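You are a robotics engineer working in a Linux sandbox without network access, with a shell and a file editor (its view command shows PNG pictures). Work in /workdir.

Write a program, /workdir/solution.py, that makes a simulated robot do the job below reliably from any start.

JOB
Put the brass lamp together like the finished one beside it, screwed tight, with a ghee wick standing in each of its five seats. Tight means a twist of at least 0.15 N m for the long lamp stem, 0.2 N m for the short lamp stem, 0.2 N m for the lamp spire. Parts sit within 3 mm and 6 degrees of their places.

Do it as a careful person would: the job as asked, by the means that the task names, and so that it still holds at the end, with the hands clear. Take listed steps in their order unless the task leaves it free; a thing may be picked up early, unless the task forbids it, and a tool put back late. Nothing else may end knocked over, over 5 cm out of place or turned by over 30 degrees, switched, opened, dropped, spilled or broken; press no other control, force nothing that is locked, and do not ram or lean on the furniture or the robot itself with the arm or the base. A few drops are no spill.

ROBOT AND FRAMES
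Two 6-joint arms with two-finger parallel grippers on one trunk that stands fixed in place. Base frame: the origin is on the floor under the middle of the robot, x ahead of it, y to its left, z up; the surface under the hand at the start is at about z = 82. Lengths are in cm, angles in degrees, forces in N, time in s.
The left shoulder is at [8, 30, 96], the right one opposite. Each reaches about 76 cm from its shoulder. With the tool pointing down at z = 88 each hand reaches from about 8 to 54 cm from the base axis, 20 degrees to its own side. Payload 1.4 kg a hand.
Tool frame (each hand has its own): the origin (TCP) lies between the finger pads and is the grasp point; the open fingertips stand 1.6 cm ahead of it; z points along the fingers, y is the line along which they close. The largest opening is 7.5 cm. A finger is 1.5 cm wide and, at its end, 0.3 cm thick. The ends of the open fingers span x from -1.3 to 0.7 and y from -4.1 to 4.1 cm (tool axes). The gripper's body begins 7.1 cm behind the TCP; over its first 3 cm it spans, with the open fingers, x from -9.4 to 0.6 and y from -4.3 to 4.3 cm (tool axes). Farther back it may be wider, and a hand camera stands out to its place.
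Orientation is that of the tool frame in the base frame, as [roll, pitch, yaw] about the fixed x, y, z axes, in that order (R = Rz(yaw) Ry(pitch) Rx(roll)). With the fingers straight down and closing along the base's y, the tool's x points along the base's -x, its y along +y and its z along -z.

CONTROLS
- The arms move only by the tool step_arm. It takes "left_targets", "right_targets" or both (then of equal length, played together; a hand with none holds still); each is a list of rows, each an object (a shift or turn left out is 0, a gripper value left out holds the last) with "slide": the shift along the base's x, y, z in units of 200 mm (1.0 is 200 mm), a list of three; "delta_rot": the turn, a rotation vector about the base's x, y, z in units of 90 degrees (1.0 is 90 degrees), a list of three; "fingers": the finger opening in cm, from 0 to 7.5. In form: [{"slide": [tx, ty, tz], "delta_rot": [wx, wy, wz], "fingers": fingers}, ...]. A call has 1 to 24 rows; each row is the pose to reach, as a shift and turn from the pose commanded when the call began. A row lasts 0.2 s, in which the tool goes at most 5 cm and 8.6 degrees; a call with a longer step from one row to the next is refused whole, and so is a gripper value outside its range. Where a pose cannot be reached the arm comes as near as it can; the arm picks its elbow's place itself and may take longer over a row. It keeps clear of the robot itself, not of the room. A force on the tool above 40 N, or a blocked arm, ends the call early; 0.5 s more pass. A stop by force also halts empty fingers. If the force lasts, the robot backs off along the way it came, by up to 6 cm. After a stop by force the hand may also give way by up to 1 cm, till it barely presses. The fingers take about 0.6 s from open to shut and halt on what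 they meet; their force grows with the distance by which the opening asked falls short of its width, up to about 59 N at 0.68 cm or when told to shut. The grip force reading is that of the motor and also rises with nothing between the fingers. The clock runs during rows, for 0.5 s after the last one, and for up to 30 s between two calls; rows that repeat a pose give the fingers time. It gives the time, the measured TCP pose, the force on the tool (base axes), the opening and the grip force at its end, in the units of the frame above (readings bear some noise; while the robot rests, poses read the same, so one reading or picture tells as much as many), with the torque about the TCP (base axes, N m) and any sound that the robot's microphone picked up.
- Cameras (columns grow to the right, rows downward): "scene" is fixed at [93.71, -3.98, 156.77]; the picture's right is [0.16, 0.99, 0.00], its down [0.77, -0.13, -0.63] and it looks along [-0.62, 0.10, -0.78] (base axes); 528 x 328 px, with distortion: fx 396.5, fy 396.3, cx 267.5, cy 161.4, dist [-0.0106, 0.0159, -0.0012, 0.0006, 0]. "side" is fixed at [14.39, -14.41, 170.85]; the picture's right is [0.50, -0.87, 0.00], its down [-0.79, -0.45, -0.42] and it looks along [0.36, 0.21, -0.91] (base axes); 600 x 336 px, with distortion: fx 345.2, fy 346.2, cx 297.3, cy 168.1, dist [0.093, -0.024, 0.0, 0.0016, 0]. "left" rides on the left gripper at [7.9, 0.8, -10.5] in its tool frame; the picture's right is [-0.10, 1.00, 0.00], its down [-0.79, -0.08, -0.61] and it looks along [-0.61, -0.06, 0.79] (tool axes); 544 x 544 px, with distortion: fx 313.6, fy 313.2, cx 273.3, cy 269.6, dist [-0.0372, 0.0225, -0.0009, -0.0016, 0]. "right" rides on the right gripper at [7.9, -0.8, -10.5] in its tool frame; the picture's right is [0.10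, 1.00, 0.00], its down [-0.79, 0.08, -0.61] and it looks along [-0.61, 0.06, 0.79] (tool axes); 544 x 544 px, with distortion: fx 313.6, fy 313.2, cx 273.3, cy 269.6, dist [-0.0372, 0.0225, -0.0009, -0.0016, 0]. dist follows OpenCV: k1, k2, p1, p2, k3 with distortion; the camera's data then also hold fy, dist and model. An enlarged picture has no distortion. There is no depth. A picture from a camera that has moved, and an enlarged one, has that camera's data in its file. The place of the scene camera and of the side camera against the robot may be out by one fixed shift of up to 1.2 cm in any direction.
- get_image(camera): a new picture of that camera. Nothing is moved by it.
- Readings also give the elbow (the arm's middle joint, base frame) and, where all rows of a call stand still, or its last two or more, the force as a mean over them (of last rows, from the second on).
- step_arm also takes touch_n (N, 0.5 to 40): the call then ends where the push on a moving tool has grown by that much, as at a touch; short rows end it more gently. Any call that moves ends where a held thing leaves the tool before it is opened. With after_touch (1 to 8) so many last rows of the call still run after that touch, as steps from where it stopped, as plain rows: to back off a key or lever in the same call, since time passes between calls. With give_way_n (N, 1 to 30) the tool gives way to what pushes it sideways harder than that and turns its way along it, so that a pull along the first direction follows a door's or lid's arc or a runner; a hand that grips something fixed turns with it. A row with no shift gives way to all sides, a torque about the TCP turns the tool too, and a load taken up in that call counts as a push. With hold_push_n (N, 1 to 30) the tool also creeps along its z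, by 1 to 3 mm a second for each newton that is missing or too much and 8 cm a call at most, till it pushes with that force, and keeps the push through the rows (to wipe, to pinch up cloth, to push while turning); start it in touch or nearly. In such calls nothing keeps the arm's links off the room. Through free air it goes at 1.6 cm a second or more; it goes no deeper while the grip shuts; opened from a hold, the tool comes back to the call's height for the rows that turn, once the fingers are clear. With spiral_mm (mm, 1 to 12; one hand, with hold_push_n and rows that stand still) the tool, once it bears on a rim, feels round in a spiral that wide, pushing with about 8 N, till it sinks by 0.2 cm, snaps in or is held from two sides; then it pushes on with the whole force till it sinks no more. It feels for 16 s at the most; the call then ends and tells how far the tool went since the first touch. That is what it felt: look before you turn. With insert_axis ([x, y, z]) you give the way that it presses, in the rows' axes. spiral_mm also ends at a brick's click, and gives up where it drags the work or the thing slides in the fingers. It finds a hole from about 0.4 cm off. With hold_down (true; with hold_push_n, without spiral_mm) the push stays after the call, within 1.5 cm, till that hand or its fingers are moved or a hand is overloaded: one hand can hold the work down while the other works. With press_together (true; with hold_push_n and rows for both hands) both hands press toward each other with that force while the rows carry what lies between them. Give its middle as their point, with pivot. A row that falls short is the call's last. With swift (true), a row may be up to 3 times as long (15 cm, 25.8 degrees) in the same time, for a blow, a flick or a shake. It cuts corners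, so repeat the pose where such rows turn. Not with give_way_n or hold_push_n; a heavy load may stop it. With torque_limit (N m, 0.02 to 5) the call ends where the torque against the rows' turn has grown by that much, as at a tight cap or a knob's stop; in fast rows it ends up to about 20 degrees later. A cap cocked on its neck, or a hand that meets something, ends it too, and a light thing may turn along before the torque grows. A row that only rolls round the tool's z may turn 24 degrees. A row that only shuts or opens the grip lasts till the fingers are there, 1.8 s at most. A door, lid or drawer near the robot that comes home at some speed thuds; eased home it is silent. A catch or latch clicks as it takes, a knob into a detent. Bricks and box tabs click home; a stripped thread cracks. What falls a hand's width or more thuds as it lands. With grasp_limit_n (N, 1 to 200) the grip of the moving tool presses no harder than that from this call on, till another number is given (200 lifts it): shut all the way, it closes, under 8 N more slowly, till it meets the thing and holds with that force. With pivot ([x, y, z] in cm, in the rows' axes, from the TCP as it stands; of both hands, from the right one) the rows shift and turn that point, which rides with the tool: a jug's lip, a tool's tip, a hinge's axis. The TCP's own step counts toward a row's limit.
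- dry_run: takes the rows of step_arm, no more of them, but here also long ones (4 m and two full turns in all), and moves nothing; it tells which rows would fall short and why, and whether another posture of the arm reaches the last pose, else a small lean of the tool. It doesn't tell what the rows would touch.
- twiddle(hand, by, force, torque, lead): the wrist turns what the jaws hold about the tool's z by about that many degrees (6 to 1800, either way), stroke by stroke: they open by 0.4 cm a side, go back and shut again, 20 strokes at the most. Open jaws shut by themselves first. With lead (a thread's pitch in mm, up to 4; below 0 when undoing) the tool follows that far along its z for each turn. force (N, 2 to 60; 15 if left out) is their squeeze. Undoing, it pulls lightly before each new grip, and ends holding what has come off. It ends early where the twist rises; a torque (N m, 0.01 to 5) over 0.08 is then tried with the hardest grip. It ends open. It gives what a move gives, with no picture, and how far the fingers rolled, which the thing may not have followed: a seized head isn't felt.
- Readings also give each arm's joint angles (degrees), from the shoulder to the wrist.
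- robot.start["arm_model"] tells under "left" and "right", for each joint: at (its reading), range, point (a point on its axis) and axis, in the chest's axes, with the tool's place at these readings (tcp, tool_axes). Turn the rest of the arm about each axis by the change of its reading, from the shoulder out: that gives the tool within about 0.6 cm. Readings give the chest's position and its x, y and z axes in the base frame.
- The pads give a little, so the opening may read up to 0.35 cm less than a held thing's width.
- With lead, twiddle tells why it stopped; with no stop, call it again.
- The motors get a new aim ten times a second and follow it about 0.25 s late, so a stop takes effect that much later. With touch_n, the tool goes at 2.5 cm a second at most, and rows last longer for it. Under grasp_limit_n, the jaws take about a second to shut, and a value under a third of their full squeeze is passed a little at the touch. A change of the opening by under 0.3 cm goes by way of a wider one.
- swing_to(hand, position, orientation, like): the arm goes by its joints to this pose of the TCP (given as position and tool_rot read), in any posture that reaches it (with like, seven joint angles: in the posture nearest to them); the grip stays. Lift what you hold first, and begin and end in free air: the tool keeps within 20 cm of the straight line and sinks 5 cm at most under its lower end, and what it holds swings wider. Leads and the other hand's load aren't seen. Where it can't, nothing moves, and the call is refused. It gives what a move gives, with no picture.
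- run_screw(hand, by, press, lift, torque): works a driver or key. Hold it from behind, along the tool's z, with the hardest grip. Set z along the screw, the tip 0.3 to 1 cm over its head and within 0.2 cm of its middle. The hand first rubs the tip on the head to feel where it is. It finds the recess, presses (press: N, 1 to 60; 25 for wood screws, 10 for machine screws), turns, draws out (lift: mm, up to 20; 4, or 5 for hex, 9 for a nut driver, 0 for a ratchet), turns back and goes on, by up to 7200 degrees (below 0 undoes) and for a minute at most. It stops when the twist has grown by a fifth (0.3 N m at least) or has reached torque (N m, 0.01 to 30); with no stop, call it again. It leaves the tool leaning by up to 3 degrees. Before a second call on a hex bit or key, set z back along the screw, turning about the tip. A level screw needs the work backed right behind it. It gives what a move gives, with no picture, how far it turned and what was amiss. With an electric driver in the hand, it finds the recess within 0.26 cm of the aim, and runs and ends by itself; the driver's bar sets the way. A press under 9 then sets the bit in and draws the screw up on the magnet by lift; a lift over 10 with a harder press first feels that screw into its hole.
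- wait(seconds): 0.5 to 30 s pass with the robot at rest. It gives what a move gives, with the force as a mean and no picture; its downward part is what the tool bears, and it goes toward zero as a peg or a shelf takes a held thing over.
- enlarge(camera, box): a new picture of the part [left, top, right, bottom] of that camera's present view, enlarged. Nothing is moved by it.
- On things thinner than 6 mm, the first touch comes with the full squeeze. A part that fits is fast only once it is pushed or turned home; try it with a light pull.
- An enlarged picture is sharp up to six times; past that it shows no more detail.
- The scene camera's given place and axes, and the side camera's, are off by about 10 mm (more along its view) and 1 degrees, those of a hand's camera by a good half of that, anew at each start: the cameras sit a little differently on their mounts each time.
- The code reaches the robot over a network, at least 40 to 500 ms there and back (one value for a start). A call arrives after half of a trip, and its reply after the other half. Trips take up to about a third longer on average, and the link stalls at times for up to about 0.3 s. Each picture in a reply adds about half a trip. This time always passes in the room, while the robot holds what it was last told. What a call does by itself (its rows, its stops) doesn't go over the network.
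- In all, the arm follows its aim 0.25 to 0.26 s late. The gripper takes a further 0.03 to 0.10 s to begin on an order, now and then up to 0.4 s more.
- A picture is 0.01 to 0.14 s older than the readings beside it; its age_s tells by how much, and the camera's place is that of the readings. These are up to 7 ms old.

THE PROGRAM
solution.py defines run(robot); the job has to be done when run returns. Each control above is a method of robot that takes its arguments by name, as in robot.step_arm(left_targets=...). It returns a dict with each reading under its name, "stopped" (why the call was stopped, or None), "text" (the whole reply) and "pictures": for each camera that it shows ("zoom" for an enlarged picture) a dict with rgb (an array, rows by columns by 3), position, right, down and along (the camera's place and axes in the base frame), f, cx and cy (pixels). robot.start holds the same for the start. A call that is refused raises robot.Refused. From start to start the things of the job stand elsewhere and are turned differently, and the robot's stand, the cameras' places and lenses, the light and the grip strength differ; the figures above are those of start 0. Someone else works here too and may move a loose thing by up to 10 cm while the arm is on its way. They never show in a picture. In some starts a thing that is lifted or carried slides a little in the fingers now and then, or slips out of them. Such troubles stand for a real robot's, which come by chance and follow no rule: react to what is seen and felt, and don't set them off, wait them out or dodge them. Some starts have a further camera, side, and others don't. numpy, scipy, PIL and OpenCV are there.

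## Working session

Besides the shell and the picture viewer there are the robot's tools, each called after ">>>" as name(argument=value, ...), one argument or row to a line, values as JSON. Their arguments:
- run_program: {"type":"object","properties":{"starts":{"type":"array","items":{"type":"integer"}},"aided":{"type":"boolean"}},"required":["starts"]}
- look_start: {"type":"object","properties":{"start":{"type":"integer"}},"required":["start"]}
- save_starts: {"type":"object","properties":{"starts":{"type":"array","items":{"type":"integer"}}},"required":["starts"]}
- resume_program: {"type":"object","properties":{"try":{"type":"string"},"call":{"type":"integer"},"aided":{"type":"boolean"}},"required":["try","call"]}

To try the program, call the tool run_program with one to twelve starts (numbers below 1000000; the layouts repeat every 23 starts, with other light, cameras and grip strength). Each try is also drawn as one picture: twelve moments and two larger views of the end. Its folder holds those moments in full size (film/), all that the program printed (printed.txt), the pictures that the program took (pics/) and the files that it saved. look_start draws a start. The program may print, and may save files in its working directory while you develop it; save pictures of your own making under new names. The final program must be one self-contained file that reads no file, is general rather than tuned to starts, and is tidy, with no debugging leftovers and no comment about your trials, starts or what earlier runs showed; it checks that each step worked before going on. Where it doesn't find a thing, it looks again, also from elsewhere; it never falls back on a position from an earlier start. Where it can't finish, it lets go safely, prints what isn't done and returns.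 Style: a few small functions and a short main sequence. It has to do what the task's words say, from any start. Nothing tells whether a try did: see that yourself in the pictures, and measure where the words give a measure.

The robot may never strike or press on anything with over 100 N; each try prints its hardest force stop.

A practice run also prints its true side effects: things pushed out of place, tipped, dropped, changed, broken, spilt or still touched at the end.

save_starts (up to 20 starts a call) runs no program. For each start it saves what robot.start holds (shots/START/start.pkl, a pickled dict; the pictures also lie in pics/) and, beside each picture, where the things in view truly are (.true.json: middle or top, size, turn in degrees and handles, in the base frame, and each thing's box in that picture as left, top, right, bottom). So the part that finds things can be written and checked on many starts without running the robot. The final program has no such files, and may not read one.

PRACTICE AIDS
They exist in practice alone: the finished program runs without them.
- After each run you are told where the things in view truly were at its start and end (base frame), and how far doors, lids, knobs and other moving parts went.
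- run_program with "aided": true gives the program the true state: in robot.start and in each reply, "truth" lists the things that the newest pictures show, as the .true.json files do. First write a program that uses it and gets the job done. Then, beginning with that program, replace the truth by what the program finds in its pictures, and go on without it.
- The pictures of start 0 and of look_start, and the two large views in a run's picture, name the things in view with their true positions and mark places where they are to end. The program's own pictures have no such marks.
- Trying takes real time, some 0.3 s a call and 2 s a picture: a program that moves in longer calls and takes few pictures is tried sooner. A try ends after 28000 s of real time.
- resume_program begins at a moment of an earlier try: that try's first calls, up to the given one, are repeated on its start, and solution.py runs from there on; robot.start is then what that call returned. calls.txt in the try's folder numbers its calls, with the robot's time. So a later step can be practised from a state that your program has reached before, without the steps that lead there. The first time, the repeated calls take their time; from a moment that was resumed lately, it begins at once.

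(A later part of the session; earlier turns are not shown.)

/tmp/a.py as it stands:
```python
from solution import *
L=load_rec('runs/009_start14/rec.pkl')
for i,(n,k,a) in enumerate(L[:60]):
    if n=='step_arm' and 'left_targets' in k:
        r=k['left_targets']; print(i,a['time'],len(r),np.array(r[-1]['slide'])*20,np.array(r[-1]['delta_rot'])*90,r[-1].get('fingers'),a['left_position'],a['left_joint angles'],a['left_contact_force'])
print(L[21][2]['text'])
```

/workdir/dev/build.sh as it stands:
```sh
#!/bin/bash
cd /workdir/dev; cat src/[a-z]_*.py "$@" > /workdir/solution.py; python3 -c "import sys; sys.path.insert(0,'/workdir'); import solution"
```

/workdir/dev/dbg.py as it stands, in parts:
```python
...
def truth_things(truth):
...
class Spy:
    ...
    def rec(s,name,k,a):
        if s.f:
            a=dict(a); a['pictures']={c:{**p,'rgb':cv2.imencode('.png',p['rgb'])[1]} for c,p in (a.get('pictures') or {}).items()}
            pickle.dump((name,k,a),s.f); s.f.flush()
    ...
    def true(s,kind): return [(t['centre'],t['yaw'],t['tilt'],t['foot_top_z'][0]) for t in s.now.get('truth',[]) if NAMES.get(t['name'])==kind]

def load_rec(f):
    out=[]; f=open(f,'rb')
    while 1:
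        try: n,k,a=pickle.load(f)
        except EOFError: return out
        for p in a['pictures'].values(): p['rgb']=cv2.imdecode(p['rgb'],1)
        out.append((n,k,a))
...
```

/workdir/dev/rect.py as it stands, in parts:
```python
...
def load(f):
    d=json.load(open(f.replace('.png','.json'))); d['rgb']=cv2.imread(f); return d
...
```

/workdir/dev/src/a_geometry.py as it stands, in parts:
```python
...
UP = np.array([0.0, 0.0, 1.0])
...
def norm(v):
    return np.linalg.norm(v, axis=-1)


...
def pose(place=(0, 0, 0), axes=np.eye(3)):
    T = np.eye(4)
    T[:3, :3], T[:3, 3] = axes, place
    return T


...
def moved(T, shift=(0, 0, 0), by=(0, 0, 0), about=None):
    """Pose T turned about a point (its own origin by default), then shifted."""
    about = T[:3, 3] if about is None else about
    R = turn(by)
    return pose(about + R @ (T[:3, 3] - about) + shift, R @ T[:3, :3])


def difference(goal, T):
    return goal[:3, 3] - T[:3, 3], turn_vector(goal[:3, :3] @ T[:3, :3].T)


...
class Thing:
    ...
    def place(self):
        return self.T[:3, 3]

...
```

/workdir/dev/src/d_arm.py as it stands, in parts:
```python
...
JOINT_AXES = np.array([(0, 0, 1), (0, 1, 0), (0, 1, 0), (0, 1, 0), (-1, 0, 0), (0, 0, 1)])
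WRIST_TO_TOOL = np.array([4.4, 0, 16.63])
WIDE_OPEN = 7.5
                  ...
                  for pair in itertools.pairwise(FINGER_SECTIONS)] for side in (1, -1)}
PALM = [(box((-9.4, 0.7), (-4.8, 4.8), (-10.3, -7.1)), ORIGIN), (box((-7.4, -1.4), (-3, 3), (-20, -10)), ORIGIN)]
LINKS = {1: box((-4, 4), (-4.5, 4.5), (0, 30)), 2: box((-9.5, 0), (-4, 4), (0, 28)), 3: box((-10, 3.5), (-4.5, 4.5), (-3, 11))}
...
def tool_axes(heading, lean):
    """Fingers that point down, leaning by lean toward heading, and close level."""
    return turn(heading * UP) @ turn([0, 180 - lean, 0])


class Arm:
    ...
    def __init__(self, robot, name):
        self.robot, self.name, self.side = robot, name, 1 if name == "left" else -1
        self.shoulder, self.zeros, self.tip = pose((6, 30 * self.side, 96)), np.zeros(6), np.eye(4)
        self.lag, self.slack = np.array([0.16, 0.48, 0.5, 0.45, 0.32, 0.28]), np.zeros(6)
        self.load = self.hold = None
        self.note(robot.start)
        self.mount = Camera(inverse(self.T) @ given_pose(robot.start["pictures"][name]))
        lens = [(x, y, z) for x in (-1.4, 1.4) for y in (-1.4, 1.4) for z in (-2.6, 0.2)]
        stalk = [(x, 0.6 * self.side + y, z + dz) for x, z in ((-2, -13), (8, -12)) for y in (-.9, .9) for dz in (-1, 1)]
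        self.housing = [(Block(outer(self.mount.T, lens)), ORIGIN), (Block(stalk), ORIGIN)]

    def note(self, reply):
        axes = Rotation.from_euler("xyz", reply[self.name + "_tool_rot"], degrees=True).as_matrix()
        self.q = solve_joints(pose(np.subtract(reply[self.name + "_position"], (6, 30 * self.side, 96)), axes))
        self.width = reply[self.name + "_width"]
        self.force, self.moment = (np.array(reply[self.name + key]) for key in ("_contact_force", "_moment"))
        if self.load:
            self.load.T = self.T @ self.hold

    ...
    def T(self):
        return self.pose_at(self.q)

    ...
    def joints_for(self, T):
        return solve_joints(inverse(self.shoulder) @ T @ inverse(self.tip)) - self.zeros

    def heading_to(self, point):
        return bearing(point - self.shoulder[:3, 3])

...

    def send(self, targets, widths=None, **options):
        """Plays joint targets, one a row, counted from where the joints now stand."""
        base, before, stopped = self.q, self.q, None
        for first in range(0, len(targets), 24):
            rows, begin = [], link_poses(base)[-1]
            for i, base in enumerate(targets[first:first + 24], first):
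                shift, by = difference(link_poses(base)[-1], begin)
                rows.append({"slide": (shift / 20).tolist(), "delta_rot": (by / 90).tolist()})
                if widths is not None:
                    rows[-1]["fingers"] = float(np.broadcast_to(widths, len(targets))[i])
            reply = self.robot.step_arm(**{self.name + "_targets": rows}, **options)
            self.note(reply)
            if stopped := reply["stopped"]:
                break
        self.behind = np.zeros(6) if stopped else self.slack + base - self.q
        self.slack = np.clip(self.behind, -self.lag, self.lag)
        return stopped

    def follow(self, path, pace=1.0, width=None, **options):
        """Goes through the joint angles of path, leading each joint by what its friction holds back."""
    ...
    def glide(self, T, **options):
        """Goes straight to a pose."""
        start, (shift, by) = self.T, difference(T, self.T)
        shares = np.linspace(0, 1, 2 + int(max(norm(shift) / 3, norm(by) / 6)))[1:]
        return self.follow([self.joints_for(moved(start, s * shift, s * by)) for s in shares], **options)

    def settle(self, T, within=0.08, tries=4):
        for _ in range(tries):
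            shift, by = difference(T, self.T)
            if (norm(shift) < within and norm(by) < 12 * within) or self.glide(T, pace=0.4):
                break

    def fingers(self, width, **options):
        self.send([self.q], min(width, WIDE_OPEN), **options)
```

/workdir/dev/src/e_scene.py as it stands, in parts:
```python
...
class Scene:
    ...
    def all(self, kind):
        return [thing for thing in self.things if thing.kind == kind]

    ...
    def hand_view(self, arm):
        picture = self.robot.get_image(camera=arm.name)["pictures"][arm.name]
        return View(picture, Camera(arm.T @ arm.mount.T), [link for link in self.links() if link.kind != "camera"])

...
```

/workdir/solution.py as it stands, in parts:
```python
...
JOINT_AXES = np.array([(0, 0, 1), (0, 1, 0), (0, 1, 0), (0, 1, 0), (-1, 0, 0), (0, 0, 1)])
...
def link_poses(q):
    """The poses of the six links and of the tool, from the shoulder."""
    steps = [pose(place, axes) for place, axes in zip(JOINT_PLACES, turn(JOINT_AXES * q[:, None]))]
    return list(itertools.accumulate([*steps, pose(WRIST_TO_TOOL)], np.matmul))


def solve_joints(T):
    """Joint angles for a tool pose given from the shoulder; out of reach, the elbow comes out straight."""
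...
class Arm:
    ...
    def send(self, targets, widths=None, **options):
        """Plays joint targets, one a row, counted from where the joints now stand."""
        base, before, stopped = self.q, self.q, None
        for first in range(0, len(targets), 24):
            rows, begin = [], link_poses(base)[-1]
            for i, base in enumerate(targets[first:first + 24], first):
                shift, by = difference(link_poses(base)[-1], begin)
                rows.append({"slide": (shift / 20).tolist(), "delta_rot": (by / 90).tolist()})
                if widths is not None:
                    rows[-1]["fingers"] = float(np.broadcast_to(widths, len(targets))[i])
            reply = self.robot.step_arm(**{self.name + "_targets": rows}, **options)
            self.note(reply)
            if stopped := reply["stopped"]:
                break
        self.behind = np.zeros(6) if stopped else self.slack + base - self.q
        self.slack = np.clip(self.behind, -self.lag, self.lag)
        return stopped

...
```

```bash
cd /workdir; python3 - < /tmp/a.py
```

```text
1 1.4 3 [ 0.02 -0.    7.48] [-0.   -0.53 -0.  ] None [39.53, 29.92, 95.34] [0.3, 24.3, 0.0, 81.1, 75.0, 90.3, -0.3] [-1.4, -0.2, -2.7]
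2 3.6 6 [-16.47   4.62   5.23] [ 0.66 -9.42 16.06] 7.5 [23.5, 34.69, 101.58] [-15.1, -19.3, 0.0, 111.4, 77.2, 90.0, 0.5] [2.2, 0.1, 2.5]
5 9.8 8 [  4.73 -19.18  -1.53] [  0.95   5.39 -48.76] 5.5 [27.65, 15.73, 99.75] [33.1, 2.9, 0.0, 97.1, 75.8, 89.6, -0.1] [-1.2, 1.9, -0.4]
7 13.3 7 [-5.79 -8.33 -1.08] [ -8.74 -24.28  23.21] 5.5 [22.06, 6.99, 98.58] [62.3, -9.2, 0.0, 112.5, 58.2, 113.3, 48.4] [3.1, -1.8, 0.5]
9 16.5 5 [ 9.09  6.66 -1.58] [ -4.82  -9.57 -23.51] 5.5 [31.13, 13.74, 97.17] [32.7, -20.9, 0.0, 130.0, 30.4, 89.6, 0.0] [0.8, -2.2, 0.4]
11 19.9 6 [-2.45  8.47  3.06] [ 10.98  11.05 -25.82] 5.5 [28.9, 22.18, 99.76] [13.4, -16.2, 0.0, 114.5, 63.8, 72.1, -42.4] [-0.9, -1.2, -0.5]
13 24.5 9 [ 17.47 -17.37 -11.69] [-8.57 -9.39 26.07] 6.5 [46.06, 5.07, 88.63] [31.6, 23.9, 0.0, 102.8, 15.5, 88.9, -1.2] [2.1, -0.8, 1.4]
15 27.0 4 [ 2.6  -1.68 -3.49] [ 0.42 -0.32  0.17] None [48.32, 3.56, 85.03] [31.9, 32.8, 0.0, 97.9, 11.9, 89.4, -1.0] [-6.1, 5.0, 0.6]
16 28.1 1 [ 0.07  0.02 -0.05] [ 0.57  0.24 -0.17] None [48.71, 3.31, 85.24] [31.9, 33.3, 0.0, 96.7, 12.2, 89.4, -1.1] [-4.2, 2.1, 1.4]
17 29.2 1 [-0.23  0.19  0.06] [ 0.14 -0.18  0.13] None [48.72, 3.34, 85.25] [32.1, 33.3, 0.0, 96.7, 12.2, 90.3, -1.1] [-0.5, 0.6, 1.0]
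18 30.4 1 [-0.08  0.16 -0.09] [-0.33  0.37 -0.17] None [48.78, 3.43, 85.24] [32.0, 33.2, 0.0, 96.8, 12.2, 90.2, -1.1] [2.8, -1.4, 0.2]
19 31.7 1 [0. 0. 0.] [0. 0. 0.] 0.0 [48.78, 3.45, 85.23] [32.0, 33.3, 0.0, 96.8, 12.2, 90.2, -1.2] [-0.1, -0.1, 0.5]
20 33.2 2 [ 0.25 -0.13  5.56] [-0.27 -0.43  0.  ] None [47.32, 4.4, 87.2] [31.9, 31.7, 0.0, 91.9, 24.4, 90.1, -1.2] [6.1, -4.6, -6.3]
21 36.5 12 [-1.28 12.9   3.19] [ 3.94 -6.5  68.63] None [46.46, 16.04, 91.21] [29.2, 27.1, 0.0, 89.8, 47.9, 128.5, 55.8] [2.1, -1.6, -6.2]
22 37.9 2 [ 0.28  0.72 -1.81] [-4.67 -0.95  1.34] None [46.79, 17.17, 90.05] [26.8, 25.3, 0.0, 95.1, 41.6, 126.3, 56.4] [7.0, -5.8, -4.1]
23 39.0 1 [-0.12 -0.38 -1.09] [-0.96  1.29 -0.98] None [46.79, 16.72, 89.63] [26.7, 25.5, 0.0, 95.5, 40.7, 124.7, 56.2] [-6.0, 3.1, -3.7]
24 40.2 1 [-0.05  0.04 -0.23] [ 0.27  0.3  -0.37] None [46.87, 16.69, 89.61] [26.7, 25.4, 0.0, 95.6, 40.4, 124.6, 56.0] [-1.7, -0.4, -2.7]
25 41.2 1 [-0.13  0.07 -0.21] [ 0.28  0.43 -0.21] None [46.79, 16.67, 89.6] [26.7, 25.4, 0.0, 95.7, 40.4, 124.6, 55.8] [2.7, -2.2, -2.6]
29 44.5 1 [-0.19  0.62 -0.17] [1.69 0.9  0.15] None [46.63, 16.93, 89.42] [26.6, 25.6, 0.0, 95.7, 40.7, 124.7, 54.9] [0.8, -0.6, -2.5]
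30 45.6 1 [ 0.58 -0.13  0.17] [-0.43 -1.37  0.64] None [46.86, 16.91, 89.35] [26.5, 25.8, 0.0, 95.7, 40.1, 124.7, 55.1] [3.9, -4.1, -2.2]
31 46.7 1 [-0.17  0.16  0.05] [0.52 0.45 0.17] None [46.72, 17.04, 89.17] [26.4, 26.0, 0.0, 95.7, 40.5, 124.7, 55.0] [-5.6, 2.4, -4.4]
32 47.8 1 [ 0.26 -0.19  0.62] [-0.54 -1.52 -0.01] None [46.91, 17.02, 89.3] [26.5, 25.9, 0.0, 95.7, 40.0, 125.2, 55.1] [5.4, -2.5, -4.1]
36 50.8 1 [-0.18  0.23  0.05] [-0.42  1.2  -0.38] None [46.77, 17.22, 89.25] [26.3, 26.0, 0.0, 95.7, 40.6, 125.1, 54.9] [-0.9, 0.1, -4.5]
37 52.1 1 [ 0.33 -0.17  0.16] [-1.   -0.71 -0.02] None [46.8, 17.39, 89.2] [26.0, 26.0, 0.0, 95.7, 40.5, 124.8, 55.0] [-2.7, 1.3, -6.2]
38 53.3 1 [ 0.05 -0.36  0.19] [-0.37 -0.28 -0.39] None [46.84, 17.24, 89.22] [26.0, 25.9, 0.0, 95.7, 40.4, 124.4, 54.9] [0.5, -0.1, -5.4]
39 54.5 1 [0.06 0.06 0.18] [ 0.47 -0.42  0.08] None [46.88, 17.12, 89.27] [26.1, 25.9, 0.0, 95.6, 40.3, 124.4, 54.9] [-1.2, 0.0, -5.1]
40 55.6 1 [-0.46  0.26 -0.6 ] [0.49 0.73 0.04] None [46.93, 17.1, 89.2] [26.1, 25.9, 0.0, 95.8, 39.9, 124.4, 54.9] [2.8, -1.4, -4.3]
41 56.8 1 [-0.14  0.09 -0.91] [0.51 0.83 0.14] None [46.72, 17.25, 88.81] [26.1, 25.9, 0.0, 96.6, 39.4, 124.5, 54.9] [1.0, -1.6, -3.2]
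42 57.9 1 [ 0.46 -0.25  0.2 ] [-0.39 -0.83  0.09] None [46.84, 17.16, 88.85] [26.1, 26.0, 0.0, 96.6, 39.1, 124.5, 54.9] [-2.8, 2.1, -4.1]
43 59.0 1 [-0.43  0.22 -0.77] [0.45 0.95 0.01] None [46.92, 17.25, 88.68] [26.0, 26.1, 0.0, 96.9, 38.6, 124.5, 54.9] [-4.8, 2.4, -2.9]
44 60.1 1 [-0.09 -0.12 -0.41] [-0.07  0.34 -0.18] None [46.84, 17.14, 88.43] [26.2, 26.4, 0.0, 97.0, 38.3, 124.7, 54.9] [0.2, 0.5, -1.5]
45 61.2 1 [ 0.01  0.06 -0.36] [-0.27  0.3   0.11] None [46.84, 17.28, 88.24] [26.0, 26.5, 0.0, 97.3, 38.0, 124.6, 54.9] [0.6, -0.7, 1.0]
46 62.3 1 [-0.09 -0.14 -0.37] [ 0.01  0.23 -0.21] None [46.83, 17.22, 88.24] [26.1, 26.5, 0.0, 97.3, 38.0, 124.6, 54.9] [-0.2, -2.2, 3.0]
47 63.4 1 [ 0.02 -0.05 -0.49] [-0.    0.13 -0.21] None [46.83, 17.2, 88.22] [26.1, 26.5, 0.0, 97.3, 38.0, 124.6, 54.8] [-1.5, -0.4, 4.1]
48 64.5 1 [ 0.04 -0.06 -0.68] [-0.21 -0.03  0.33] None [46.84, 17.19, 88.19] [26.2, 26.5, 0.0, 97.4, 37.9, 124.7, 54.9] [-0.6, -2.4, 7.7]
49 66.7 1 [0. 0. 0.] [0. 0. 0.] 5.0 [46.8, 17.22, 88.24] [26.1, 26.4, 0.0, 97.4, 38.0, 124.7, 54.9] [0.0, 0.6, -0.3]
51 68.3 1 [ 0.12 -0.05  0.72] [-0.28 -1.88  0.8 ] None [47.69, 16.95, 88.18] [26.2, 26.4, 0.0, 98.4, 34.3, 125.6, 55.9] [4.4, -3.7, 1.4]
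52 69.5 1 [-0.66 -0.    0.3 ] [ 0.29  1.94 -0.38] None [46.86, 17.21, 87.9] [26.4, 26.4, 0.0, 98.6, 36.4, 125.6, 56.1] [-1.3, 1.8, -1.9]
53 70.7 1 [-0.11 -0.09  0.32] [-0.12  0.71 -0.61] None [46.86, 17.16, 88.02] [26.3, 26.4, 0.0, 98.2, 36.9, 125.2, 55.9] [-1.9, 0.9, -3.2]
54 71.7 1 [-0.09 -0.07  0.2 ] [-0.07  0.23 -0.13] None [46.79, 17.15, 88.12] [26.3, 26.4, 0.0, 97.8, 37.5, 125.0, 55.9] [-3.4, 2.4, -1.4]
55 72.8 1 [-0.14  0.   -0.02] [-0.05  0.15 -0.12] None [46.77, 17.03, 88.19] [26.4, 26.3, 0.0, 97.7, 37.7, 125.0, 55.9] [1.4, -0.4, -0.8]
56 74.6 1 [0. 0. 0.] [0. 0. 0.] 0.0 [46.72, 17.05, 88.17] [26.4, 26.4, 0.0, 97.6, 37.9, 124.9, 55.8] [-0.9, 1.9, 0.1]
57 79.3 19 [ 0.49 -0.62 -0.54] [  -5.71    1.78 -109.65] None [46.92, 16.5, 88.26] [10.0, 28.0, 0.0, 94.5, 41.1, 55.9, -58.2] [-4.4, -0.2, -0.7]
58 81.0 1 [0. 0. 0.] [0. 0. 0.] 5.0 [46.89, 16.43, 88.29] [10.1, 27.9, 0.0, 94.5, 41.1, 56.0, -58.3] [1.3, 0.5, 0.2]
59 85.7 19 [-0.05  0.56  0.03] [  5.32  -4.32 110.24] None [47.06, 16.69, 88.24] [27.1, 26.3, 0.0, 98.3, 35.9, 126.2, 55.6] [-4.0, 3.0, -0.4]
time: 36.5
left_position: [46.46, 16.04, 91.21]
left_tool_rot: [170.9, 40.1, -151.4]
left_contact_force: [2.1, -1.6, -6.2]
left_moment: [-0.03, 0.0, -0.03]
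left_width: 3.64
left_grasp_force: 52.7
left_joint angles: [29.2, 27.1, 0.0, 89.8, 47.9, 128.5, 55.8]
left_elbow: [18.23, 23.61, 119.6]
right_position: [23.66, -34.7, 101.48]
right_tool_rot: [179.9, 10.1, 164.7]
right_contact_force: [1.5, 0.1, 1.1]
right_moment: [-0.02, 0.01, 0.0]
right_width: 7.47
right_grasp_force: 0.1
right_joint angles: [-15.0, -18.5, 0.0, 111.2, 77.2, 90.0, 0.3]
right_elbow: [-0.07, -28.31, 121.08]
left joints allow a turn about the tool's z of: [180.0, -60.0]
chest position: [0.0, -0.0, 96.01]
chest axes: [[1.0, 0.0, -0.0001], [0.0, 1.0, 0.0], [0.0001, 0.0, 1.0]]
```

```bash
cd /workdir/dev; tail -3 ../runs/009_start14/calls.txt | cut -c1-200; sed -i 's/PALM = \[(box((-9.4, 0.7)/PALM = [(box((-9.4, 1.3)/' src/d_arm.py; cat > exp3.py <<'E'

def tr(robot,*kinds): return ' | '.join(f'{k} {robot.true(k)}' for k in kinds)
def restore(robot,run):
    st=load_rec(f'/workdir/runs/{run}/rec.pkl')[0][2]
    robot.start={**robot.start,'pictures':st['pictures']}
    scene=Scene(robot); th=truth_things(st['truth'])
    scene.things=[t for t in th if t.kind!='board']; scene.board=[t for t in th if t.kind=='board'][0]
    d=pickle.load(open(f'/workdir/runs/{run}/state.pkl','rb')); a=scene.left
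    a.zeros,a.shoulder,a.tip,a.mount.T=d['zeros'],d['shoulder'],d['tip'],d['mount']
    return scene
def run(robot):
    robot=Spy(robot); scene=restore(robot,'009_start14'); a=scene.left
    if robot.start['time']<40:
        a.lag*=1e-9; cmd=a.q
        for sh,by,pace in [((0,0,5.5),(0,0,0),1),((0,0,-3),(0,0,0),1),((0,0,3),(0,0,0),.3),((0,0,.7),(0,-2,0),1),((0,0,-.7),(0,2,0),1),((-3,0,0),(0,0,0),1),((3,0,0),(0,0,0),1),((0,0,.7),(0,-2,0),.1)]:
            q=a.joints_for(moved(a.T,sh,by)); print(sh,by,pace,'dq',q-a.q); cmd=cmd+q-a.q; a.follow([q],pace=pace); print('   ',robot.now['time'],cmd-a.q,a.force)
            for k in range(3): a.note(robot.wait(seconds=.5)); print('   ',robot.now['time'],cmd-a.q,a.force)
        return
    h=2.7; foot=scene.all('foot')[0]; scene.hand_view(a); foot.T[:2,3]=robot.true('foot')[0][0][:2]
    for s in range(11):
        z=robot.true('long stem')[0][3]
        G=pose([*foot.place[:2],z+h],tool_axes(a.heading_to(foot.place)+55,40)); a.glide(G); a.settle(G,.15,2)
        a.fingers(0)
        st=a.glide(moved(G,-.15*UP,-110*UP),torque_limit=.35); print('turned',robot.n,a.force,a.moment,tr(robot,'long stem','foot'))
        a.fingers(5)
        if st: break
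E
./build.sh dbg.py exp3.py
```

```text
92 160.5 s step_arm
93 162.7 s step_arm
94 163.1 s get_image
```

>>> resume_program(
  try="009_start14",
  call=19,
)

```text
start 14: the program ran to its end; ended at 76 s after 32 calls; force stops 0; side effects: nl low is still touched; picture: runs/010_start14/film.png
truly, at the start (base frame, cm): lamp foot middle [46.4, 16.7, 84.2], turned -87.0 degrees; lamp collar middle [53.9, -14.8, 83.6], turned -3.0 degrees; oil dish middle [63.6, 2.5, 84.2], turned -97.0 degrees; ghee wick middle [42.7, 5.4, 84.5], turned 71.0 degrees; ghee wick middle [41.0, -0.4, 83.6], turned -159.0 degrees; ghee wick middle [44.0, -4.7, 84.5], turned 100.0 degrees; ghee wick middle [40.4, -9.1, 83.6], turned -13.0 degrees; ghee wick middle [47.0, -25.7, 83.6], turned -50.0 degrees; long lamp stem middle [48.2, 3.4, 87.7], turned -128.0 degrees; short lamp stem middle [60.7, 17.4, 86.3], turned -6.0 degrees; lamp spire middle [60.5, -10.2, 86.4], turned 89.0 degrees; finished brass lamp middle [58.9, 35.7, 95.1], turned -115.0 degrees; onion middle [58.0, -53.0, 85.9], turned -90.0 degrees; lamp board middle [56.5, -6.0, 82.4], turned -90.0 degrees; ginger root middle [51.0, -59.0, 83.4], turned -10.0 degrees; garlic bulb middle [61.0, -60.0, 84.6], turned -50.0 degrees
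truly, at the end (base frame, cm): lamp foot middle [46.4, 16.7, 84.2], turned -87.0 degrees; lamp collar middle [53.9, -14.8, 83.6], turned -3.0 degrees; oil dish middle [63.6, 2.5, 84.2], turned -98.0 degrees; ghee wick middle [42.7, 5.4, 84.6], turned 71.0 degrees; ghee wick middle [41.0, -0.4, 83.6], turned -159.0 degrees; ghee wick middle [44.0, -4.7, 84.5], turned 100.0 degrees; ghee wick middle [40.4, -9.1, 83.6], turned -13.0 degrees; ghee wick middle [47.0, -25.7, 83.6], turned -50.0 degrees; long lamp stem middle [46.9, 3.9, 91.6], turned -128.0 degrees; short lamp stem middle [60.7, 17.4, 86.3], turned -6.0 degrees; lamp spire middle [60.5, -10.2, 86.4], turned 89.0 degrees; lamp board middle [56.5, -6.0, 82.4], turned -90.0 degrees; finished brass lamp middle [58.9, 35.7, 95.1], turned -115.0 degrees; right burner knob middle [81.6, 5.9, 87.3], turned to 0.0 degrees (shut 0.0, open 180.0); ginger root middle [51.0, -59.0, 83.4], turned -10.0 degrees; onion middle [58.0, -53.0, 85.9], turned -90.0 degrees
truly, parts that move: right burner knob turns from 0 (shut) to 180 (open) degrees: 0 at the start, 0 to 0 on the way, 0 at the end; left store cupboard door turns from 0 (shut) to 108 (open) degrees: 0 at the start, 0 to 0 on the way, 0 at the end
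33.0 [ 0.02 -2.7  -2.25 -1.45 -0.    0.01] [ 0.9  0.3 -6.6]
    34.4 [ 0.02 -2.72 -2.19 -1.49 -0.    0.01] [-0.2 -0.5 -6.8]
    35.8 [ 0.03 -2.73 -2.11 -1.56 -0.01  0.01] [ 0.8 -0.5 -6.8]
    37.2 [ 0.06 -2.68 -2.2  -1.42 -0.02  0.04] [-0.6  0.3 -6.9]
(0, 0, -3) (0, 0, 0) 1 dq [-0.02  2.62  3.19 -5.81  0.01 -0.02]
    38.2 [ 0.14 -0.12 -1.89 -1.79 -0.06  0.05] [ 3.1 -1.5 -0.7]
    39.6 [ 0.12 -0.14 -1.81 -1.95 -0.05  0.04] [ 1.1 -0.8 -1. ]
    41.0 [ 0.13 -0.14 -1.86 -1.9  -0.06  0.05] [ 2.1  0.2 -1.5]
    42.4 [ 0.13 -0.13 -1.92 -1.84 -0.05  0.04] [ 1.5 -1.6 -2.3]
(0, 0, 3) (0, 0, 0) 0.3 dq [ 0.02 -2.31 -3.66  5.97 -0.01  0.02]
    43.9 [ 0.03 -1.85 -3.18 -0.87 -0.    0.02] [-1.1 -0.4 -6.9]
    45.4 [ 0.03 -1.85 -3.12 -0.94  0.    0.02] [ 1.5 -1.4 -7.2]
    46.8 [ 0.03 -1.86 -3.05 -0.99  0.    0.02] [ 0.5 -0.2 -7.1]
    48.1 [ 0.05 -1.81 -3.11 -0.88 -0.    0.03] [ 1.7  0.2 -6.6]
(0, 0, 0.7) (0, -2, 0) 1 dq [-0.39 -1.68  1.63 -1.66  1.09  0.28]
    49.3 [-0.27 -2.23 -1.52 -2.05  0.69  0.23] [ 2.7 -1.4 -4.5]
    50.8 [-0.27 -2.23 -1.52 -2.05  0.69  0.23] [ 4.1 -0.7 -4.4]
    52.4 [-0.25 -2.23 -1.53 -2.04  0.68  0.25] [ 2.7 -1.8 -4.7]
    53.8 [-0.24 -2.23 -1.5  -2.07  0.67  0.25] [ 2.2 -1.5 -4.9]
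(0, 0, -0.7) (0, 2, 0) 1 dq [ 0.38  1.68 -1.65  1.67 -1.08 -0.28]
    54.9 [ 0.02 -0.64 -2.83 -1.12 -0.06  0.03] [-4.3  3.  -4.4]
    56.2 [ 0.01 -0.65 -2.78 -1.17 -0.06  0.03] [-2.   2.4 -4.8]
    57.6 [ 0.   -0.59 -2.89 -1.02 -0.05  0.02] [-2.5  2.7 -4.4]
    59.0 [ 0.01 -0.61 -2.83 -1.06 -0.05  0.03] [-2.8  2.  -4.8]
(-3, 0, 0) (0, 0, 0) 1 dq [-2.2  -5.19  7.8  -2.58  1.27 -1.8 ]
    60.1 [-0.03 -2.42 -0.37 -2.8   0.46 -0.29] [ 8.2 -4.2 -4.2]
    61.5 [-0.01 -2.4  -0.45 -2.74  0.45 -0.28] [ 4.2 -3.  -4.1]
    62.9 [-0.01 -2.4  -0.45 -2.74  0.45 -0.28] [ 4.2 -2.4 -4.2]
    64.3 [-0.   -2.39 -0.47 -2.73  0.44 -0.27] [ 5.  -2.8 -4.6]
(3, 0, 0) (0, 0, 0) 1 dq [ 2.17  5.25 -8.04  2.78 -1.22  1.79]
    65.5 [ 0.34  0.19 -2.21 -1.87 -0.14  0.41] [-7.1  4.8 -4.5]
    66.8 [ 0.36  0.19 -2.19 -1.89 -0.25  0.43] [-4.2  2.2 -3. ]
    68.2 [ 0.35  0.18 -2.16 -1.9  -0.25  0.42] [-4.7  2.1 -3.9]
    69.6 [ 0.35  0.18 -2.16 -1.9  -0.25  0.42] [-4.4  2.8 -3.9]
(0, 0, 0.7) (0, -2, 0) 0.1 dq [-0.39 -1.62  1.55 -1.63  1.09  0.32]
    71.3 [ 0.1  -1.34 -1.23 -2.41  0.39  0.54] [ 2.  -1.3 -2.6]
    72.7 [ 0.11 -1.33 -1.29 -2.36  0.39  0.54] [ 2.5  0.1 -3. ]
    74.1 [ 0.11 -1.34 -1.3  -2.34  0.39  0.54] [ 2.7 -0.9 -2.4]
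    75.6 [ 0.12 -1.39 -1.18 -2.51  0.38  0.55] [ 1.6 -1.8 -2.3]
```

>>> resume_program(
  try="009_start14",
  call=93,
  aided=true,
)

```text
start 14: the program ran to its end; ended at 331 s after 63 calls; force stops 0; side effects: nl low is still touched; picture: runs/011_start14/film.png
truly, at the start (base frame, cm): lamp foot middle [46.4, 16.7, 84.2], turned -87.0 degrees; lamp collar middle [53.9, -14.8, 83.6], turned -3.0 degrees; oil dish middle [63.6, 2.5, 84.2], turned -97.0 degrees; ghee wick middle [42.7, 5.4, 84.5], turned 71.0 degrees; ghee wick middle [41.0, -0.4, 83.6], turned -159.0 degrees; ghee wick middle [44.0, -4.7, 84.5], turned 100.0 degrees; ghee wick middle [40.4, -9.1, 83.6], turned -13.0 degrees; ghee wick middle [47.0, -25.7, 83.6], turned -50.0 degrees; long lamp stem middle [48.2, 3.4, 87.7], turned -128.0 degrees; short lamp stem middle [60.7, 17.4, 86.3], turned -6.0 degrees; lamp spire middle [60.5, -10.2, 86.4], turned 89.0 degrees; finished brass lamp middle [58.9, 35.7, 95.1], turned -115.0 degrees; onion middle [58.0, -53.0, 85.9], turned -90.0 degrees; lamp board middle [56.5, -6.0, 82.4], turned -90.0 degrees; ginger root middle [51.0, -59.0, 83.4], turned -10.0 degrees; garlic bulb middle [61.0, -60.0, 84.6], turned -50.0 degrees
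truly, at the end (base frame, cm): lamp foot middle [49.1, 16.5, 84.2], turned -138.0 degrees; lamp collar middle [53.9, -14.8, 83.6], turned -3.0 degrees; oil dish middle [63.6, 2.5, 84.2], turned -98.0 degrees; ghee wick middle [42.7, 5.4, 84.5], turned 71.0 degrees; ghee wick middle [41.0, -0.4, 83.6], turned -159.0 degrees; ghee wick middle [44.0, -4.7, 84.5], turned 100.0 degrees; ghee wick middle [40.4, -9.1, 83.6], turned -13.0 degrees; ghee wick middle [47.0, -25.7, 83.6], turned -50.0 degrees; long lamp stem middle [49.1, 16.5, 90.1], turned -110.0 degrees; short lamp stem middle [60.7, 17.4, 86.3], turned -6.0 degrees; lamp spire middle [60.5, -10.2, 86.4], turned 89.0 degrees; finished brass lamp middle [58.9, 35.7, 95.1], turned -115.0 degrees; lamp board middle [56.5, -6.0, 82.4], turned -90.0 degrees; right burner knob middle [81.6, 5.9, 87.3], turned to 0.0 degrees (shut 0.0, open 180.0); lighter button middle [86.7, 21.8, 91.6], slid to -0.0 (shut 0.0, open 1.4); ginger root middle [51.0, -59.0, 83.4], turned -10.0 degrees
truly, parts that move: right burner knob turns from 0 (shut) to 180 (open) degrees: 0 at the start, 0 to 0 on the way, 0 at the end; left store cupboard door turns from 0 (shut) to 108 (open) degrees: 0 at the start, 0 to 0 on the way, 0 at the end; lighter button slides from 0 (shut) to 14 (open) mm: -0 at the start, -0 to -0 on the way, -0 at the end
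turned 6 [-6.8  0.5  1.1] [-0.11 -0.17  0.07] long stem [([46.7, 16.7, 90.3], -111.0, 0, 85.5)] | foot [([46.7, 16.7, 84.2], -88.0, 0, 82.0)]
turned 12 [-7.5 -0.7  0.5] [ 0.36 -0.34  0.12] long stem [([46.9, 16.7, 90.4], 139.0, 1, 85.5)] | foot [([46.8, 16.6, 84.3], -87.0, 1, 82.0)]
turned 17 [ 1.3 -0.4  1.4] [0.07 0.45 0.08] long stem [([47.0, 16.7, 90.3], 31.0, 0, 85.4)] | foot [([47.1, 16.7, 84.2], -89.0, 0, 82.0)]
turned 23 [-7.9  0.6  1. ] [ 0.16 -0.46  0.13] long stem [([47.1, 16.7, 90.2], -79.0, 1, 85.4)] | foot [([47.1, 16.7, 84.2], -88.0, 0, 82.0)]
turned 28 [-7.6  0.6  0.7] [-0.14  0.36  0.14] long stem [([47.2, 16.6, 90.3], 173.0, 2, 85.4)] | foot [([47.4, 16.7, 84.4], -92.0, 2, 81.9)]
turned 32 [-5.4  0.5 -0.1] [-0.1   0.32  0.11] long stem [([47.4, 16.7, 90.1], 65.0, 0, 85.3)] | foot [([47.4, 16.7, 84.2], -96.0, 0, 82.0)]
turned 38 [-3.8  0.  -0.3] [-0.09  0.31  0.14] long stem [([47.8, 16.5, 90.2], -43.0, 1, 85.3)] | foot [([47.9, 16.5, 84.3], -104.0, 1, 82.0)]
turned 44 [-3.4 -2.5  0.6] [-0.16  0.22  0.2 ] long stem [([47.3, 15.8, 90.1], -148.0, 0, 85.2)] | foot [([47.3, 15.8, 84.2], 179.0, 0, 82.0)]
turned 50 [-1.8 -2.6  0.8] [0.04 0.47 0.28] long stem [([45.9, 16.6, 90.1], 104.0, 1, 85.2)] | foot [([46.0, 16.6, 84.3], 71.0, 1, 82.0)]
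turned 56 [-9.1  0.6 -0.7] [-0.03 -0.44  0.2 ] long stem [([47.6, 18.0, 90.1], -3.0, 0, 85.2)] | foot [([47.6, 18.0, 84.2], -31.0, 0, 82.0)]
turned 62 [-9.8  2.7  0.1] [-0.04 -0.51  0.27] long stem [([49.1, 16.5, 90.1], -110.0, 0, 85.2)] | foot [([49.1, 16.5, 84.2], -138.0, 0, 82.0)]
```

```bash
cd /workdir; cat > dev/fitk.py <<'E'
import sys; sys.path.insert(0,'/workdir')
from solution import *
def jac(q):
    P=link_poses(q); ax=np.array([T[:3,:3]@a for T,a in zip(P,JOINT_AXES)]); return np.c_[np.cross(ax,(P[-1][:3,3]-np.array(P)[:6,:3,3])/100),ax]
def rd(a,h): return pose(np.subtract(a[h+'_position'],(6,30 if h=='left' else -30,96)),Rotation.from_euler('xyz',a[h+'_tool_rot'],degrees=True).as_matrix())
def track(L,h='left'):
    C=rd(L[0][2],h); out=[]; q0=solve_joints(C)
    for i,(n,k,a) in enumerate(L):
        if n=='step_arm' and h+'_targets' in k:
            r=k[h+'_targets'][-1]; C=moved(C,np.array(r['slide'])*20,np.array(r['delta_rot'])*90)
            if a['stopped']: C=rd(a,h)
            q=solve_joints(rd(a,h)); out.append((i,q,solve_joints(C)-q,-jac(q)@np.r_[a[h+'_contact_force'],a[h+'_moment']],q-q0,a[h+'_width'])); q0=q
    return map(np.array,zip(*out))
if __name__=='__main__':
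    L=load_rec('runs/009_start14/rec.pkl')
    for LL in (L[:94]+load_rec('runs/011_start14/rec.pkl')[1:],L[:20]+load_rec('runs/010_start14/rec.pkl')[1:]):
        I,Q,E,Tq,D,W=track(LL)
        for j in range(6):
            p=np.polyfit(E[:,j],Tq[:,j],1); print(j,'K Nm/deg %.3f'%p[0],'Nm/rad %.1f'%(p[0]*57.3),'e0 %.2f'%(-p[1]/p[0]),'res Nm %.3f'%np.std(np.polyval(p,E[:,j])-Tq[:,j]))
    I,Q,E,Tq,D,W=track(L)
    for r in zip(I[:45],E,Tq,D): print(*r)
E
python3 dev/fitk.py
```

```text
0 K Nm/deg 1.126 Nm/rad 64.5 e0 -0.06 res Nm 0.592
1 K Nm/deg 0.421 Nm/rad 24.1 e0 0.94 res Nm 0.728
2 K Nm/deg 1.384 Nm/rad 79.3 e0 0.22 res Nm 1.130
3 K Nm/deg -0.221 Nm/rad -12.6 e0 -2.08 res Nm 0.878
4 K Nm/deg 0.069 Nm/rad 4.0 e0 -0.67 res Nm 0.227
5 K Nm/deg 0.228 Nm/rad 13.1 e0 -0.04 res Nm 0.159
0 K Nm/deg 0.187 Nm/rad 10.7 e0 0.26 res Nm 0.233
1 K Nm/deg 0.727 Nm/rad 41.7 e0 0.56 res Nm 0.877
2 K Nm/deg 1.415 Nm/rad 81.1 e0 -0.25 res Nm 0.874
3 K Nm/deg -0.065 Nm/rad -3.7 e0 -2.92 res Nm 0.922
4 K Nm/deg -0.035 Nm/rad -2.0 e0 -0.23 res Nm 0.101
5 K Nm/deg 0.121 Nm/rad 6.9 e0 0.06 res Nm 0.053
1 [-0.03 -0.58 -0.93  0.58 -0.1   0.07] [ 0.04 -0.82 -0.86 -0.17  0.05  0.04] [  0.03  -2.28 -12.24  14.92   0.1   -0.07]
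2 [-0.12 -0.14  0.8   0.11 -0.27  0.03] [0.04 0.28 1.03 0.52 0.02 0.06] [ 15.45 -43.65  30.38   2.17  -0.31  -0.74]
5 [-0.46  0.63 -0.7  -0.36  0.16 -0.31] [-0.25 -0.05 -0.59 -0.52 -0.1  -0.03] [-48.27  22.32 -14.47  -1.34  -0.39   0.52]
7 [-0.23 -0.42  0.36 -0.48  0.67 -0.23] [-0.31  0.06  0.87  0.75 -0.21 -0.02] [-29.23 -12.19  15.58 -17.64  23.72 -48.5 ]
9 [ 0.13  0.01  0.4  -0.84 -0.39  0.24] [0.3  0.09 0.59 0.45 0.12 0.12] [ 29.69 -11.7   17.45 -27.7  -23.73  48.46]
11 [ 0.06 -0.11 -0.76  0.9  -0.47  0.16] [ 0.25 -0.01 -0.2  -0.08  0.18  0.12] [ 19.28   4.75 -15.48  33.28 -17.55  42.48]
13 [-0.36  0.73 -0.55 -0.37  0.48 -0.37] [-0.12  0.66  1.04  0.5  -0.03 -0.09] [-18.21  40.04 -11.74 -48.24  16.85 -41.32]
15 [-0.37  1.19 -1.52 -0.19  0.66 -0.26] [-0.41 -0.62 -2.45 -1.69 -0.1  -0.1 ] [-0.28  8.83 -4.78 -3.75  0.51 -0.13]
16 [-0.41  1.09 -1.1   0.29  0.93 -0.02] [ 0.26  0.22 -1.01 -0.81  0.13  0.02] [ 0.01  0.54 -1.26  0.43 -0.07  0.08]
17 [-0.18  0.44 -0.13 -0.08  0.26  0.03] [-0.06  0.45  0.14 -0.01  0.05 -0.02] [-0.27 -0.03  0.04 -0.02  0.94 -0.06]
18 [-0.03  0.28  0.28 -0.19 -0.27  0.08] [-0.16  0.43  1.09  0.7  -0.07 -0.02] [ 0.16  0.02 -0.   -0.01 -0.14  0.05]
19 [-0.03  0.29  0.23 -0.16 -0.31 -0.  ] [ 0.02  0.18  0.1  -0.01 -0.03  0.03] [-0.   -0.01  0.05 -0.04  0.04  0.08]
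20 [-0.03 -2.36 -1.52 -2.07 -0.35  0.08] [ 0.31 -2.35  0.24  1.08  0.03  0.01] [ 0.04 -1.55 -4.9  12.26  0.01 -0.05]
21 [ 0.11 -1.95 -1.39 -0.51  2.32 -0.4 ] [ 0.38 -2.35 -0.99  0.38  0.59  0.13] [  2.82  -4.64  -1.97  23.38  38.3  -56.86]
22 [ 0.1  -1.66 -0.69 -1.52  0.66 -0.13] [ 1.43 -1.25  1.33  1.68  0.61  0.31] [ 2.38 -1.81  5.24 -6.17 -2.15 -0.68]
23 [ 0.12 -0.95 -0.35 -1.76  0.61  0.22] [-0.46 -1.88 -3.07 -1.68 -0.   -0.26] [ 0.07  0.17  0.4  -0.99 -1.68  0.21]
24 [ 0.12 -0.84 -0.11 -1.76  0.58  0.49] [ 0.32 -1.21 -1.22 -0.47  0.21 -0.01] [ 0.    0.04  0.04 -0.32 -0.01  0.21]
25 [ 0.18 -0.64  0.02 -1.77  0.64  0.5 ] [ 0.5  -0.87  0.23  0.6   0.28  0.15] [-0.05 -0.08  0.11  0.01 -0.08  0.25]
29 [ 0.26 -0.44 -0.21 -1.11  1.59  0.17] [ 0.17 -0.96 -0.44  0.09  0.22  0.02] [0.15 0.21 0.03 0.35 0.07 0.89]
30 [ 0.23 -0.34 -0.67 -1.42  1.91 -0.13] [ 1.22 -0.67  0.85  0.97  0.59  0.13] [ 0.09  0.18  0.01 -0.59  0.09 -0.26]
31 [ 0.17 -0.6  -0.79 -1.06  2.15 -0.2 ] [-0.23 -2.15 -3.08 -1.55  0.26 -0.2 ] [ 0.05  0.31 -0.15  0.55  0.07 -0.03]
32 [ 0.07 -1.38 -0.59 -1.45  2.01 -0.3 ] [ 0.42 -1.4   0.48  1.01  0.48  0.1 ] [-0.05 -0.12  0.08 -0.55  0.37  0.02]
36 [ 0.47 -1.61 -0.81 -1.05  0.84  0.24] [ 0.02 -1.82 -1.5  -0.36  0.28  0.05] [ 0.16  0.06 -0.08  0.56 -0.02  0.15]
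37 [ 0.31 -1.69 -1.   -1.79  0.61  0.19] [-0.22 -2.71 -2.71 -0.99  0.24 -0.11] [ 0.38 -0.09  0.16 -0.14 -0.41  0.05]
38 [ 0.03 -1.79 -1.13 -1.79  0.74  0.17] [-0.04 -2.16 -1.42 -0.16  0.26  0.02] [-0.03  0.01 -0.12 -0.07 -0.35  0.01]
39 [ 0.03 -1.9  -1.11 -1.72  1.37  0.23] [ 0.25 -2.16 -1.83 -0.52  0.43 -0.11] [-0.12 -0.02 -0.05 -0.12  0.01  0.  ]
40 [ 0.03 -1.99  0.03 -1.7   1.5   0.2 ] [ 0.18 -1.51 -0.27  0.52  0.35  0.17] [ 0.01  0.01  0.2  -0.41 -0.    0.04]
41 [-0.01 -0.98 -0.4  -1.55  1.57  0.06] [ 0.57 -1.25 -0.5   0.13  0.46  0.02] [ 0.03  0.    0.88 -0.57  0.08  0.01]
42 [ 0.01 -0.71 -1.02 -1.76  1.56 -0.02] [-0.49 -1.91 -2.25 -0.99  0.11 -0.14] [-0.06  0.06 -0.11 -0.21  0.07 -0.07]
43 [-0.11 -0.54 -0.13 -1.64  1.5  -0.03] [-0.37 -1.5  -2.43 -1.3  -0.   -0.18] [ 0.14  0.13  0.25 -0.51  0.04  0.02]
44 [-0.02 -0.36 -0.12 -1.69  1.19 -0.04] [-0.19 -0.73 -0.57 -0.21 -0.01 -0.12] [-0.21  0.2   0.29 -0.35  0.09 -0.01]
45 [ 0.02 -0.16 -0.13 -1.83  0.84 -0.08] [ 0.25  0.37  0.46  0.15  0.12 -0.02] [ 0.19  0.14  0.22 -0.24 -0.05  0.01]
46 [-0.09  0.14  0.25 -2.34  0.72  0.  ] [0.93 1.16 0.99 0.22 0.32 0.04] [-0.08  0.05 -0.08  0.08  0.03 -0.1 ]
47 [-0.09  0.65  0.6  -3.07  0.65 -0.02] [ 0.33  1.55  0.79 -0.08  0.11  0.05] [-0.01 -0.04  0.12 -0.2  -0.06  0.22]
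48 [-0.05  1.28  1.14 -4.13  0.48 -0.34] [1.07 3.18 2.4  0.53 0.19 0.14] [-0.05  0.06  0.01 -0.04  0.13 -0.14]
49 [-0.08  1.36  1.18 -4.33  0.54 -0.4 ] [-0.29 -0.12 -0.15 -0.05 -0.13  0.02] [ 0.03 -0.07 -0.05  0.2  -0.07  0.07]
51 [-0.28  0.17  0.79 -1.31  0.56 -0.38] [1.06 0.86 2.01 1.18 0.33 0.1 ] [-0.09 -0.05  1.06 -3.68  0.91 -1.01]
52 [-0.26 -0.04 -0.44 -0.14 -0.1  -0.19] [-0.56 -0.92 -1.16 -0.53 -0.13 -0.11] [-0.18 -0.05  0.25  1.93  0.01 -0.2 ]
53 [-0.33 -0.21 -0.77  0.53 -0.28  0.16] [-0.19 -1.32 -1.45 -0.5   0.05  0.03] [ 0.09 -0.01 -0.41  0.5  -0.42  0.2 ]
54 [-0.37 -0.4  -0.72  0.52 -0.41  0.21] [-0.59 -0.75 -1.56 -0.86 -0.19 -0.07] [-0.03  0.03 -0.36  0.67 -0.05 -0.05]
55 [-0.28 -0.63 -0.17  0.21 -0.47  0.33] [-0.04 -0.2   0.23  0.3  -0.04  0.05] [-0.13  0.03 -0.26  0.31 -0.07 -0.06]
56 [-0.28 -0.65 -0.17  0.08 -0.43  0.24] [-0.71  0.06 -0.34 -0.22 -0.37  0.  ] [ 0.    0.01 -0.01  0.13 -0.03  0.09]
57 [ 0.1   0.8  -0.38 -0.86 -1.6  -0.41] [ 0.54 -0.23 -1.15 -0.63 -0.08  0.03] [ 16.51   1.59  -3.17   3.24 -69.09 114.12]
58 [ 0.26  0.89 -0.42 -0.86 -1.75 -0.49] [-0.32  0.19  0.44  0.3  -0.07 -0.11] [-0.16 -0.09  0.04  0.    0.15  0.08]
59 [-0.27  0.65 -0.65  0.45  0.79 -0.57] [-0.66 -0.5  -1.62 -1.08 -0.12 -0.19] [ -17.02   -1.66    3.86   -5.34   70.11 -113.92]
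```

```bash
cd /workdir/dev; python3 - <<'E'
p='src/d_arm.py'; s=open(p).read()
s=s.replace('''WRIST_TO_TOOL =''','''STIFFNESS = np.radians([80, 80, 80, 11, 11, 11])  # N m a degree
FRICTION_LAG = np.array([0.16, 0.5, 0.5, 0.35, 0.32, 0.25])
WRIST_TO_TOOL =''')
s=s.replace('''        self.lag, self.slack = np.array([0.16, 0.48, 0.5, 0.45, 0.32, 0.28]), np.zeros(6)
        self.load = self.hold = None
        self.note(robot.start)
''','''        self.load = self.hold = None
        self.note(robot.start)
        self.aim, self.lead, self.trim, self.lift = self.q, np.zeros(6), np.zeros(6), 0.0
''')
i=s.index('    def send(')
s=s[:i]+'''    def sag(self, q):
        """By how much the soft joints must be led for the hand to push upward with self.lift newtons."""
        *links, tool = link_poses(q)
        levers = [np.cross(T[:3, :3] @ axis, (tool - T)[:3, 3])[2] for T, axis in zip(links, JOINT_AXES)]
        return self.lift * np.array(levers) / 100 / STIFFNESS

    def send(self, aims, width=None, **options):
        """Plays joint aims, one a row; gives the reason if the arm was stopped."""
        for first in range(0, len(aims), 24):
            rows, begin = [], link_poses(self.aim)[-1]
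            for self.aim in aims[first:first + 24]:
                shift, by = difference(link_poses(self.aim)[-1], begin)
                rows.append({"slide": (shift / 20).tolist(), "delta_rot": (by / 90).tolist()})
            if width is not None:
                rows[0]["fingers"] = float(np.clip(width, 0, WIDE_OPEN))
            reply = self.robot.step_arm(**{self.name + "_targets": rows}, **options)
            self.note(reply)
            if reply["stopped"]:
                self.aim, self.lead, self.trim = self.q, np.zeros(6), np.zeros(6)
                return reply["stopped"]
        self.lead = np.clip(self.aim - self.q - self.sag(self.q) - self.trim, -FRICTION_LAG, FRICTION_LAG)

    def follow(self, path, pace=1.0, exact=False, rest=0, **options):
        """Goes through joint angles, ahead of friction and load; if exact, also of what it now falls short by."""
        self.trim = exact * (self.aim - self.q - self.sag(self.q) - self.lead)
        aims, lead = [self.aim], self.lead
        for last, q in itertools.pairwise([self.q, *path]):
            lead = lead + np.clip(abs(q - last) / 0.15 - 0.3, 0, 1) * (np.sign(q - last) * FRICTION_LAG - lead)
            aim = q + self.sag(q) + self.trim + lead
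            steps = itertools.pairwise(link_poses(between)[-1] for between in np.linspace(aims[-1], aim, 5))
            rate = max(max(norm(shift) / 3.5, norm(by) / 6.5) for shift, by in itertools.starmap(difference, steps))
            aims += list(np.linspace(aims[-1], aim, 2 + int(4 * rate / pace))[1:])
        return self.send(aims[1:] + aims[-1:] * rest, **options)

    def glide(self, T, **options):
        """Goes straight to a pose."""
        start, (shift, by) = self.T, difference(T, self.T)
        shares = np.linspace(0, 1, 2 + int(max(norm(shift) / 1.5, norm(by) / 5.5)))[1:]
        return self.follow([self.joints_for(moved(start, s * shift, s * by)) for s in shares], **options)

    def settle(self, T, within=0.12, tries=4):
        for attempt in range(tries):
            shift, by = difference(T, self.T)
            if norm(shift) < within and norm(by) < 10 * within:
                break
            if stopped := self.glide(T, pace=0.3, exact=attempt > 0):
                return stopped

    def fingers(self, width, **options):
        return self.send([self.aim], width, **options)
'''
open(p,'w').write(s)
E
cat > exp3.py <<'E'

def tr(robot,*kinds): return ' | '.join(f'{k} {robot.true(k)}' for k in kinds)
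def restore(robot,run):
    st=load_rec(f'/workdir/runs/{run}/rec.pkl')[0][2]
    robot.start={**robot.start,'pictures':st['pictures']}
    scene=Scene(robot); th=truth_things(st['truth'])
    scene.things=[t for t in th if t.kind!='board']; scene.board=[t for t in th if t.kind=='board'][0]
    d=pickle.load(open(f'/workdir/runs/{run}/state.pkl','rb')); a=scene.left
    a.zeros,a.shoulder,a.tip,a.mount.T=d['zeros'],d['shoulder'],d['tip'],d['mount']
    return scene
def run(robot):
    robot=Spy(robot); scene=restore(robot,'009_start14'); a=scene.left
    h=2.7; foot=scene.all('foot')[0]; scene.hand_view(a)
    for press,lim in [(0,0),(3,0),(10,0),(20,.2),(3,0),(20,0),(20,.2),(20,.2),(0,0),(10,0),(20,0),(20,.25),(28,0),(28,.3)]:
        z=robot.true('long stem')[0][3]; foot.T[:2,3]=robot.true('foot')[0][0][:2]
        G=pose([*foot.place[:2],z+h],tool_axes(a.heading_to(foot.place)+55,40)); a.glide(G); a.settle(G,.2,2)
        a.fingers(0); a.lift=-press; a.glide(G,pace=.5); f=a.force
        st=a.glide(moved(G,0*UP,-110*UP),rest=3,**({'torque_limit':lim} if lim else {})); s,ft=robot.true('long stem')[0],robot.true('foot')[0]
        print(press,lim,'f0',f,'f',a.force,a.moment,'dz',difference(a.T,G)[0],'rel',(s[1]-ft[1])%360,s[3],'foot',ft[:3])
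        a.lift=0; a.glide(a.T,pace=.5); a.fingers(5)
E
./build.sh dbg.py exp3.py
```

```text
(no output)
```

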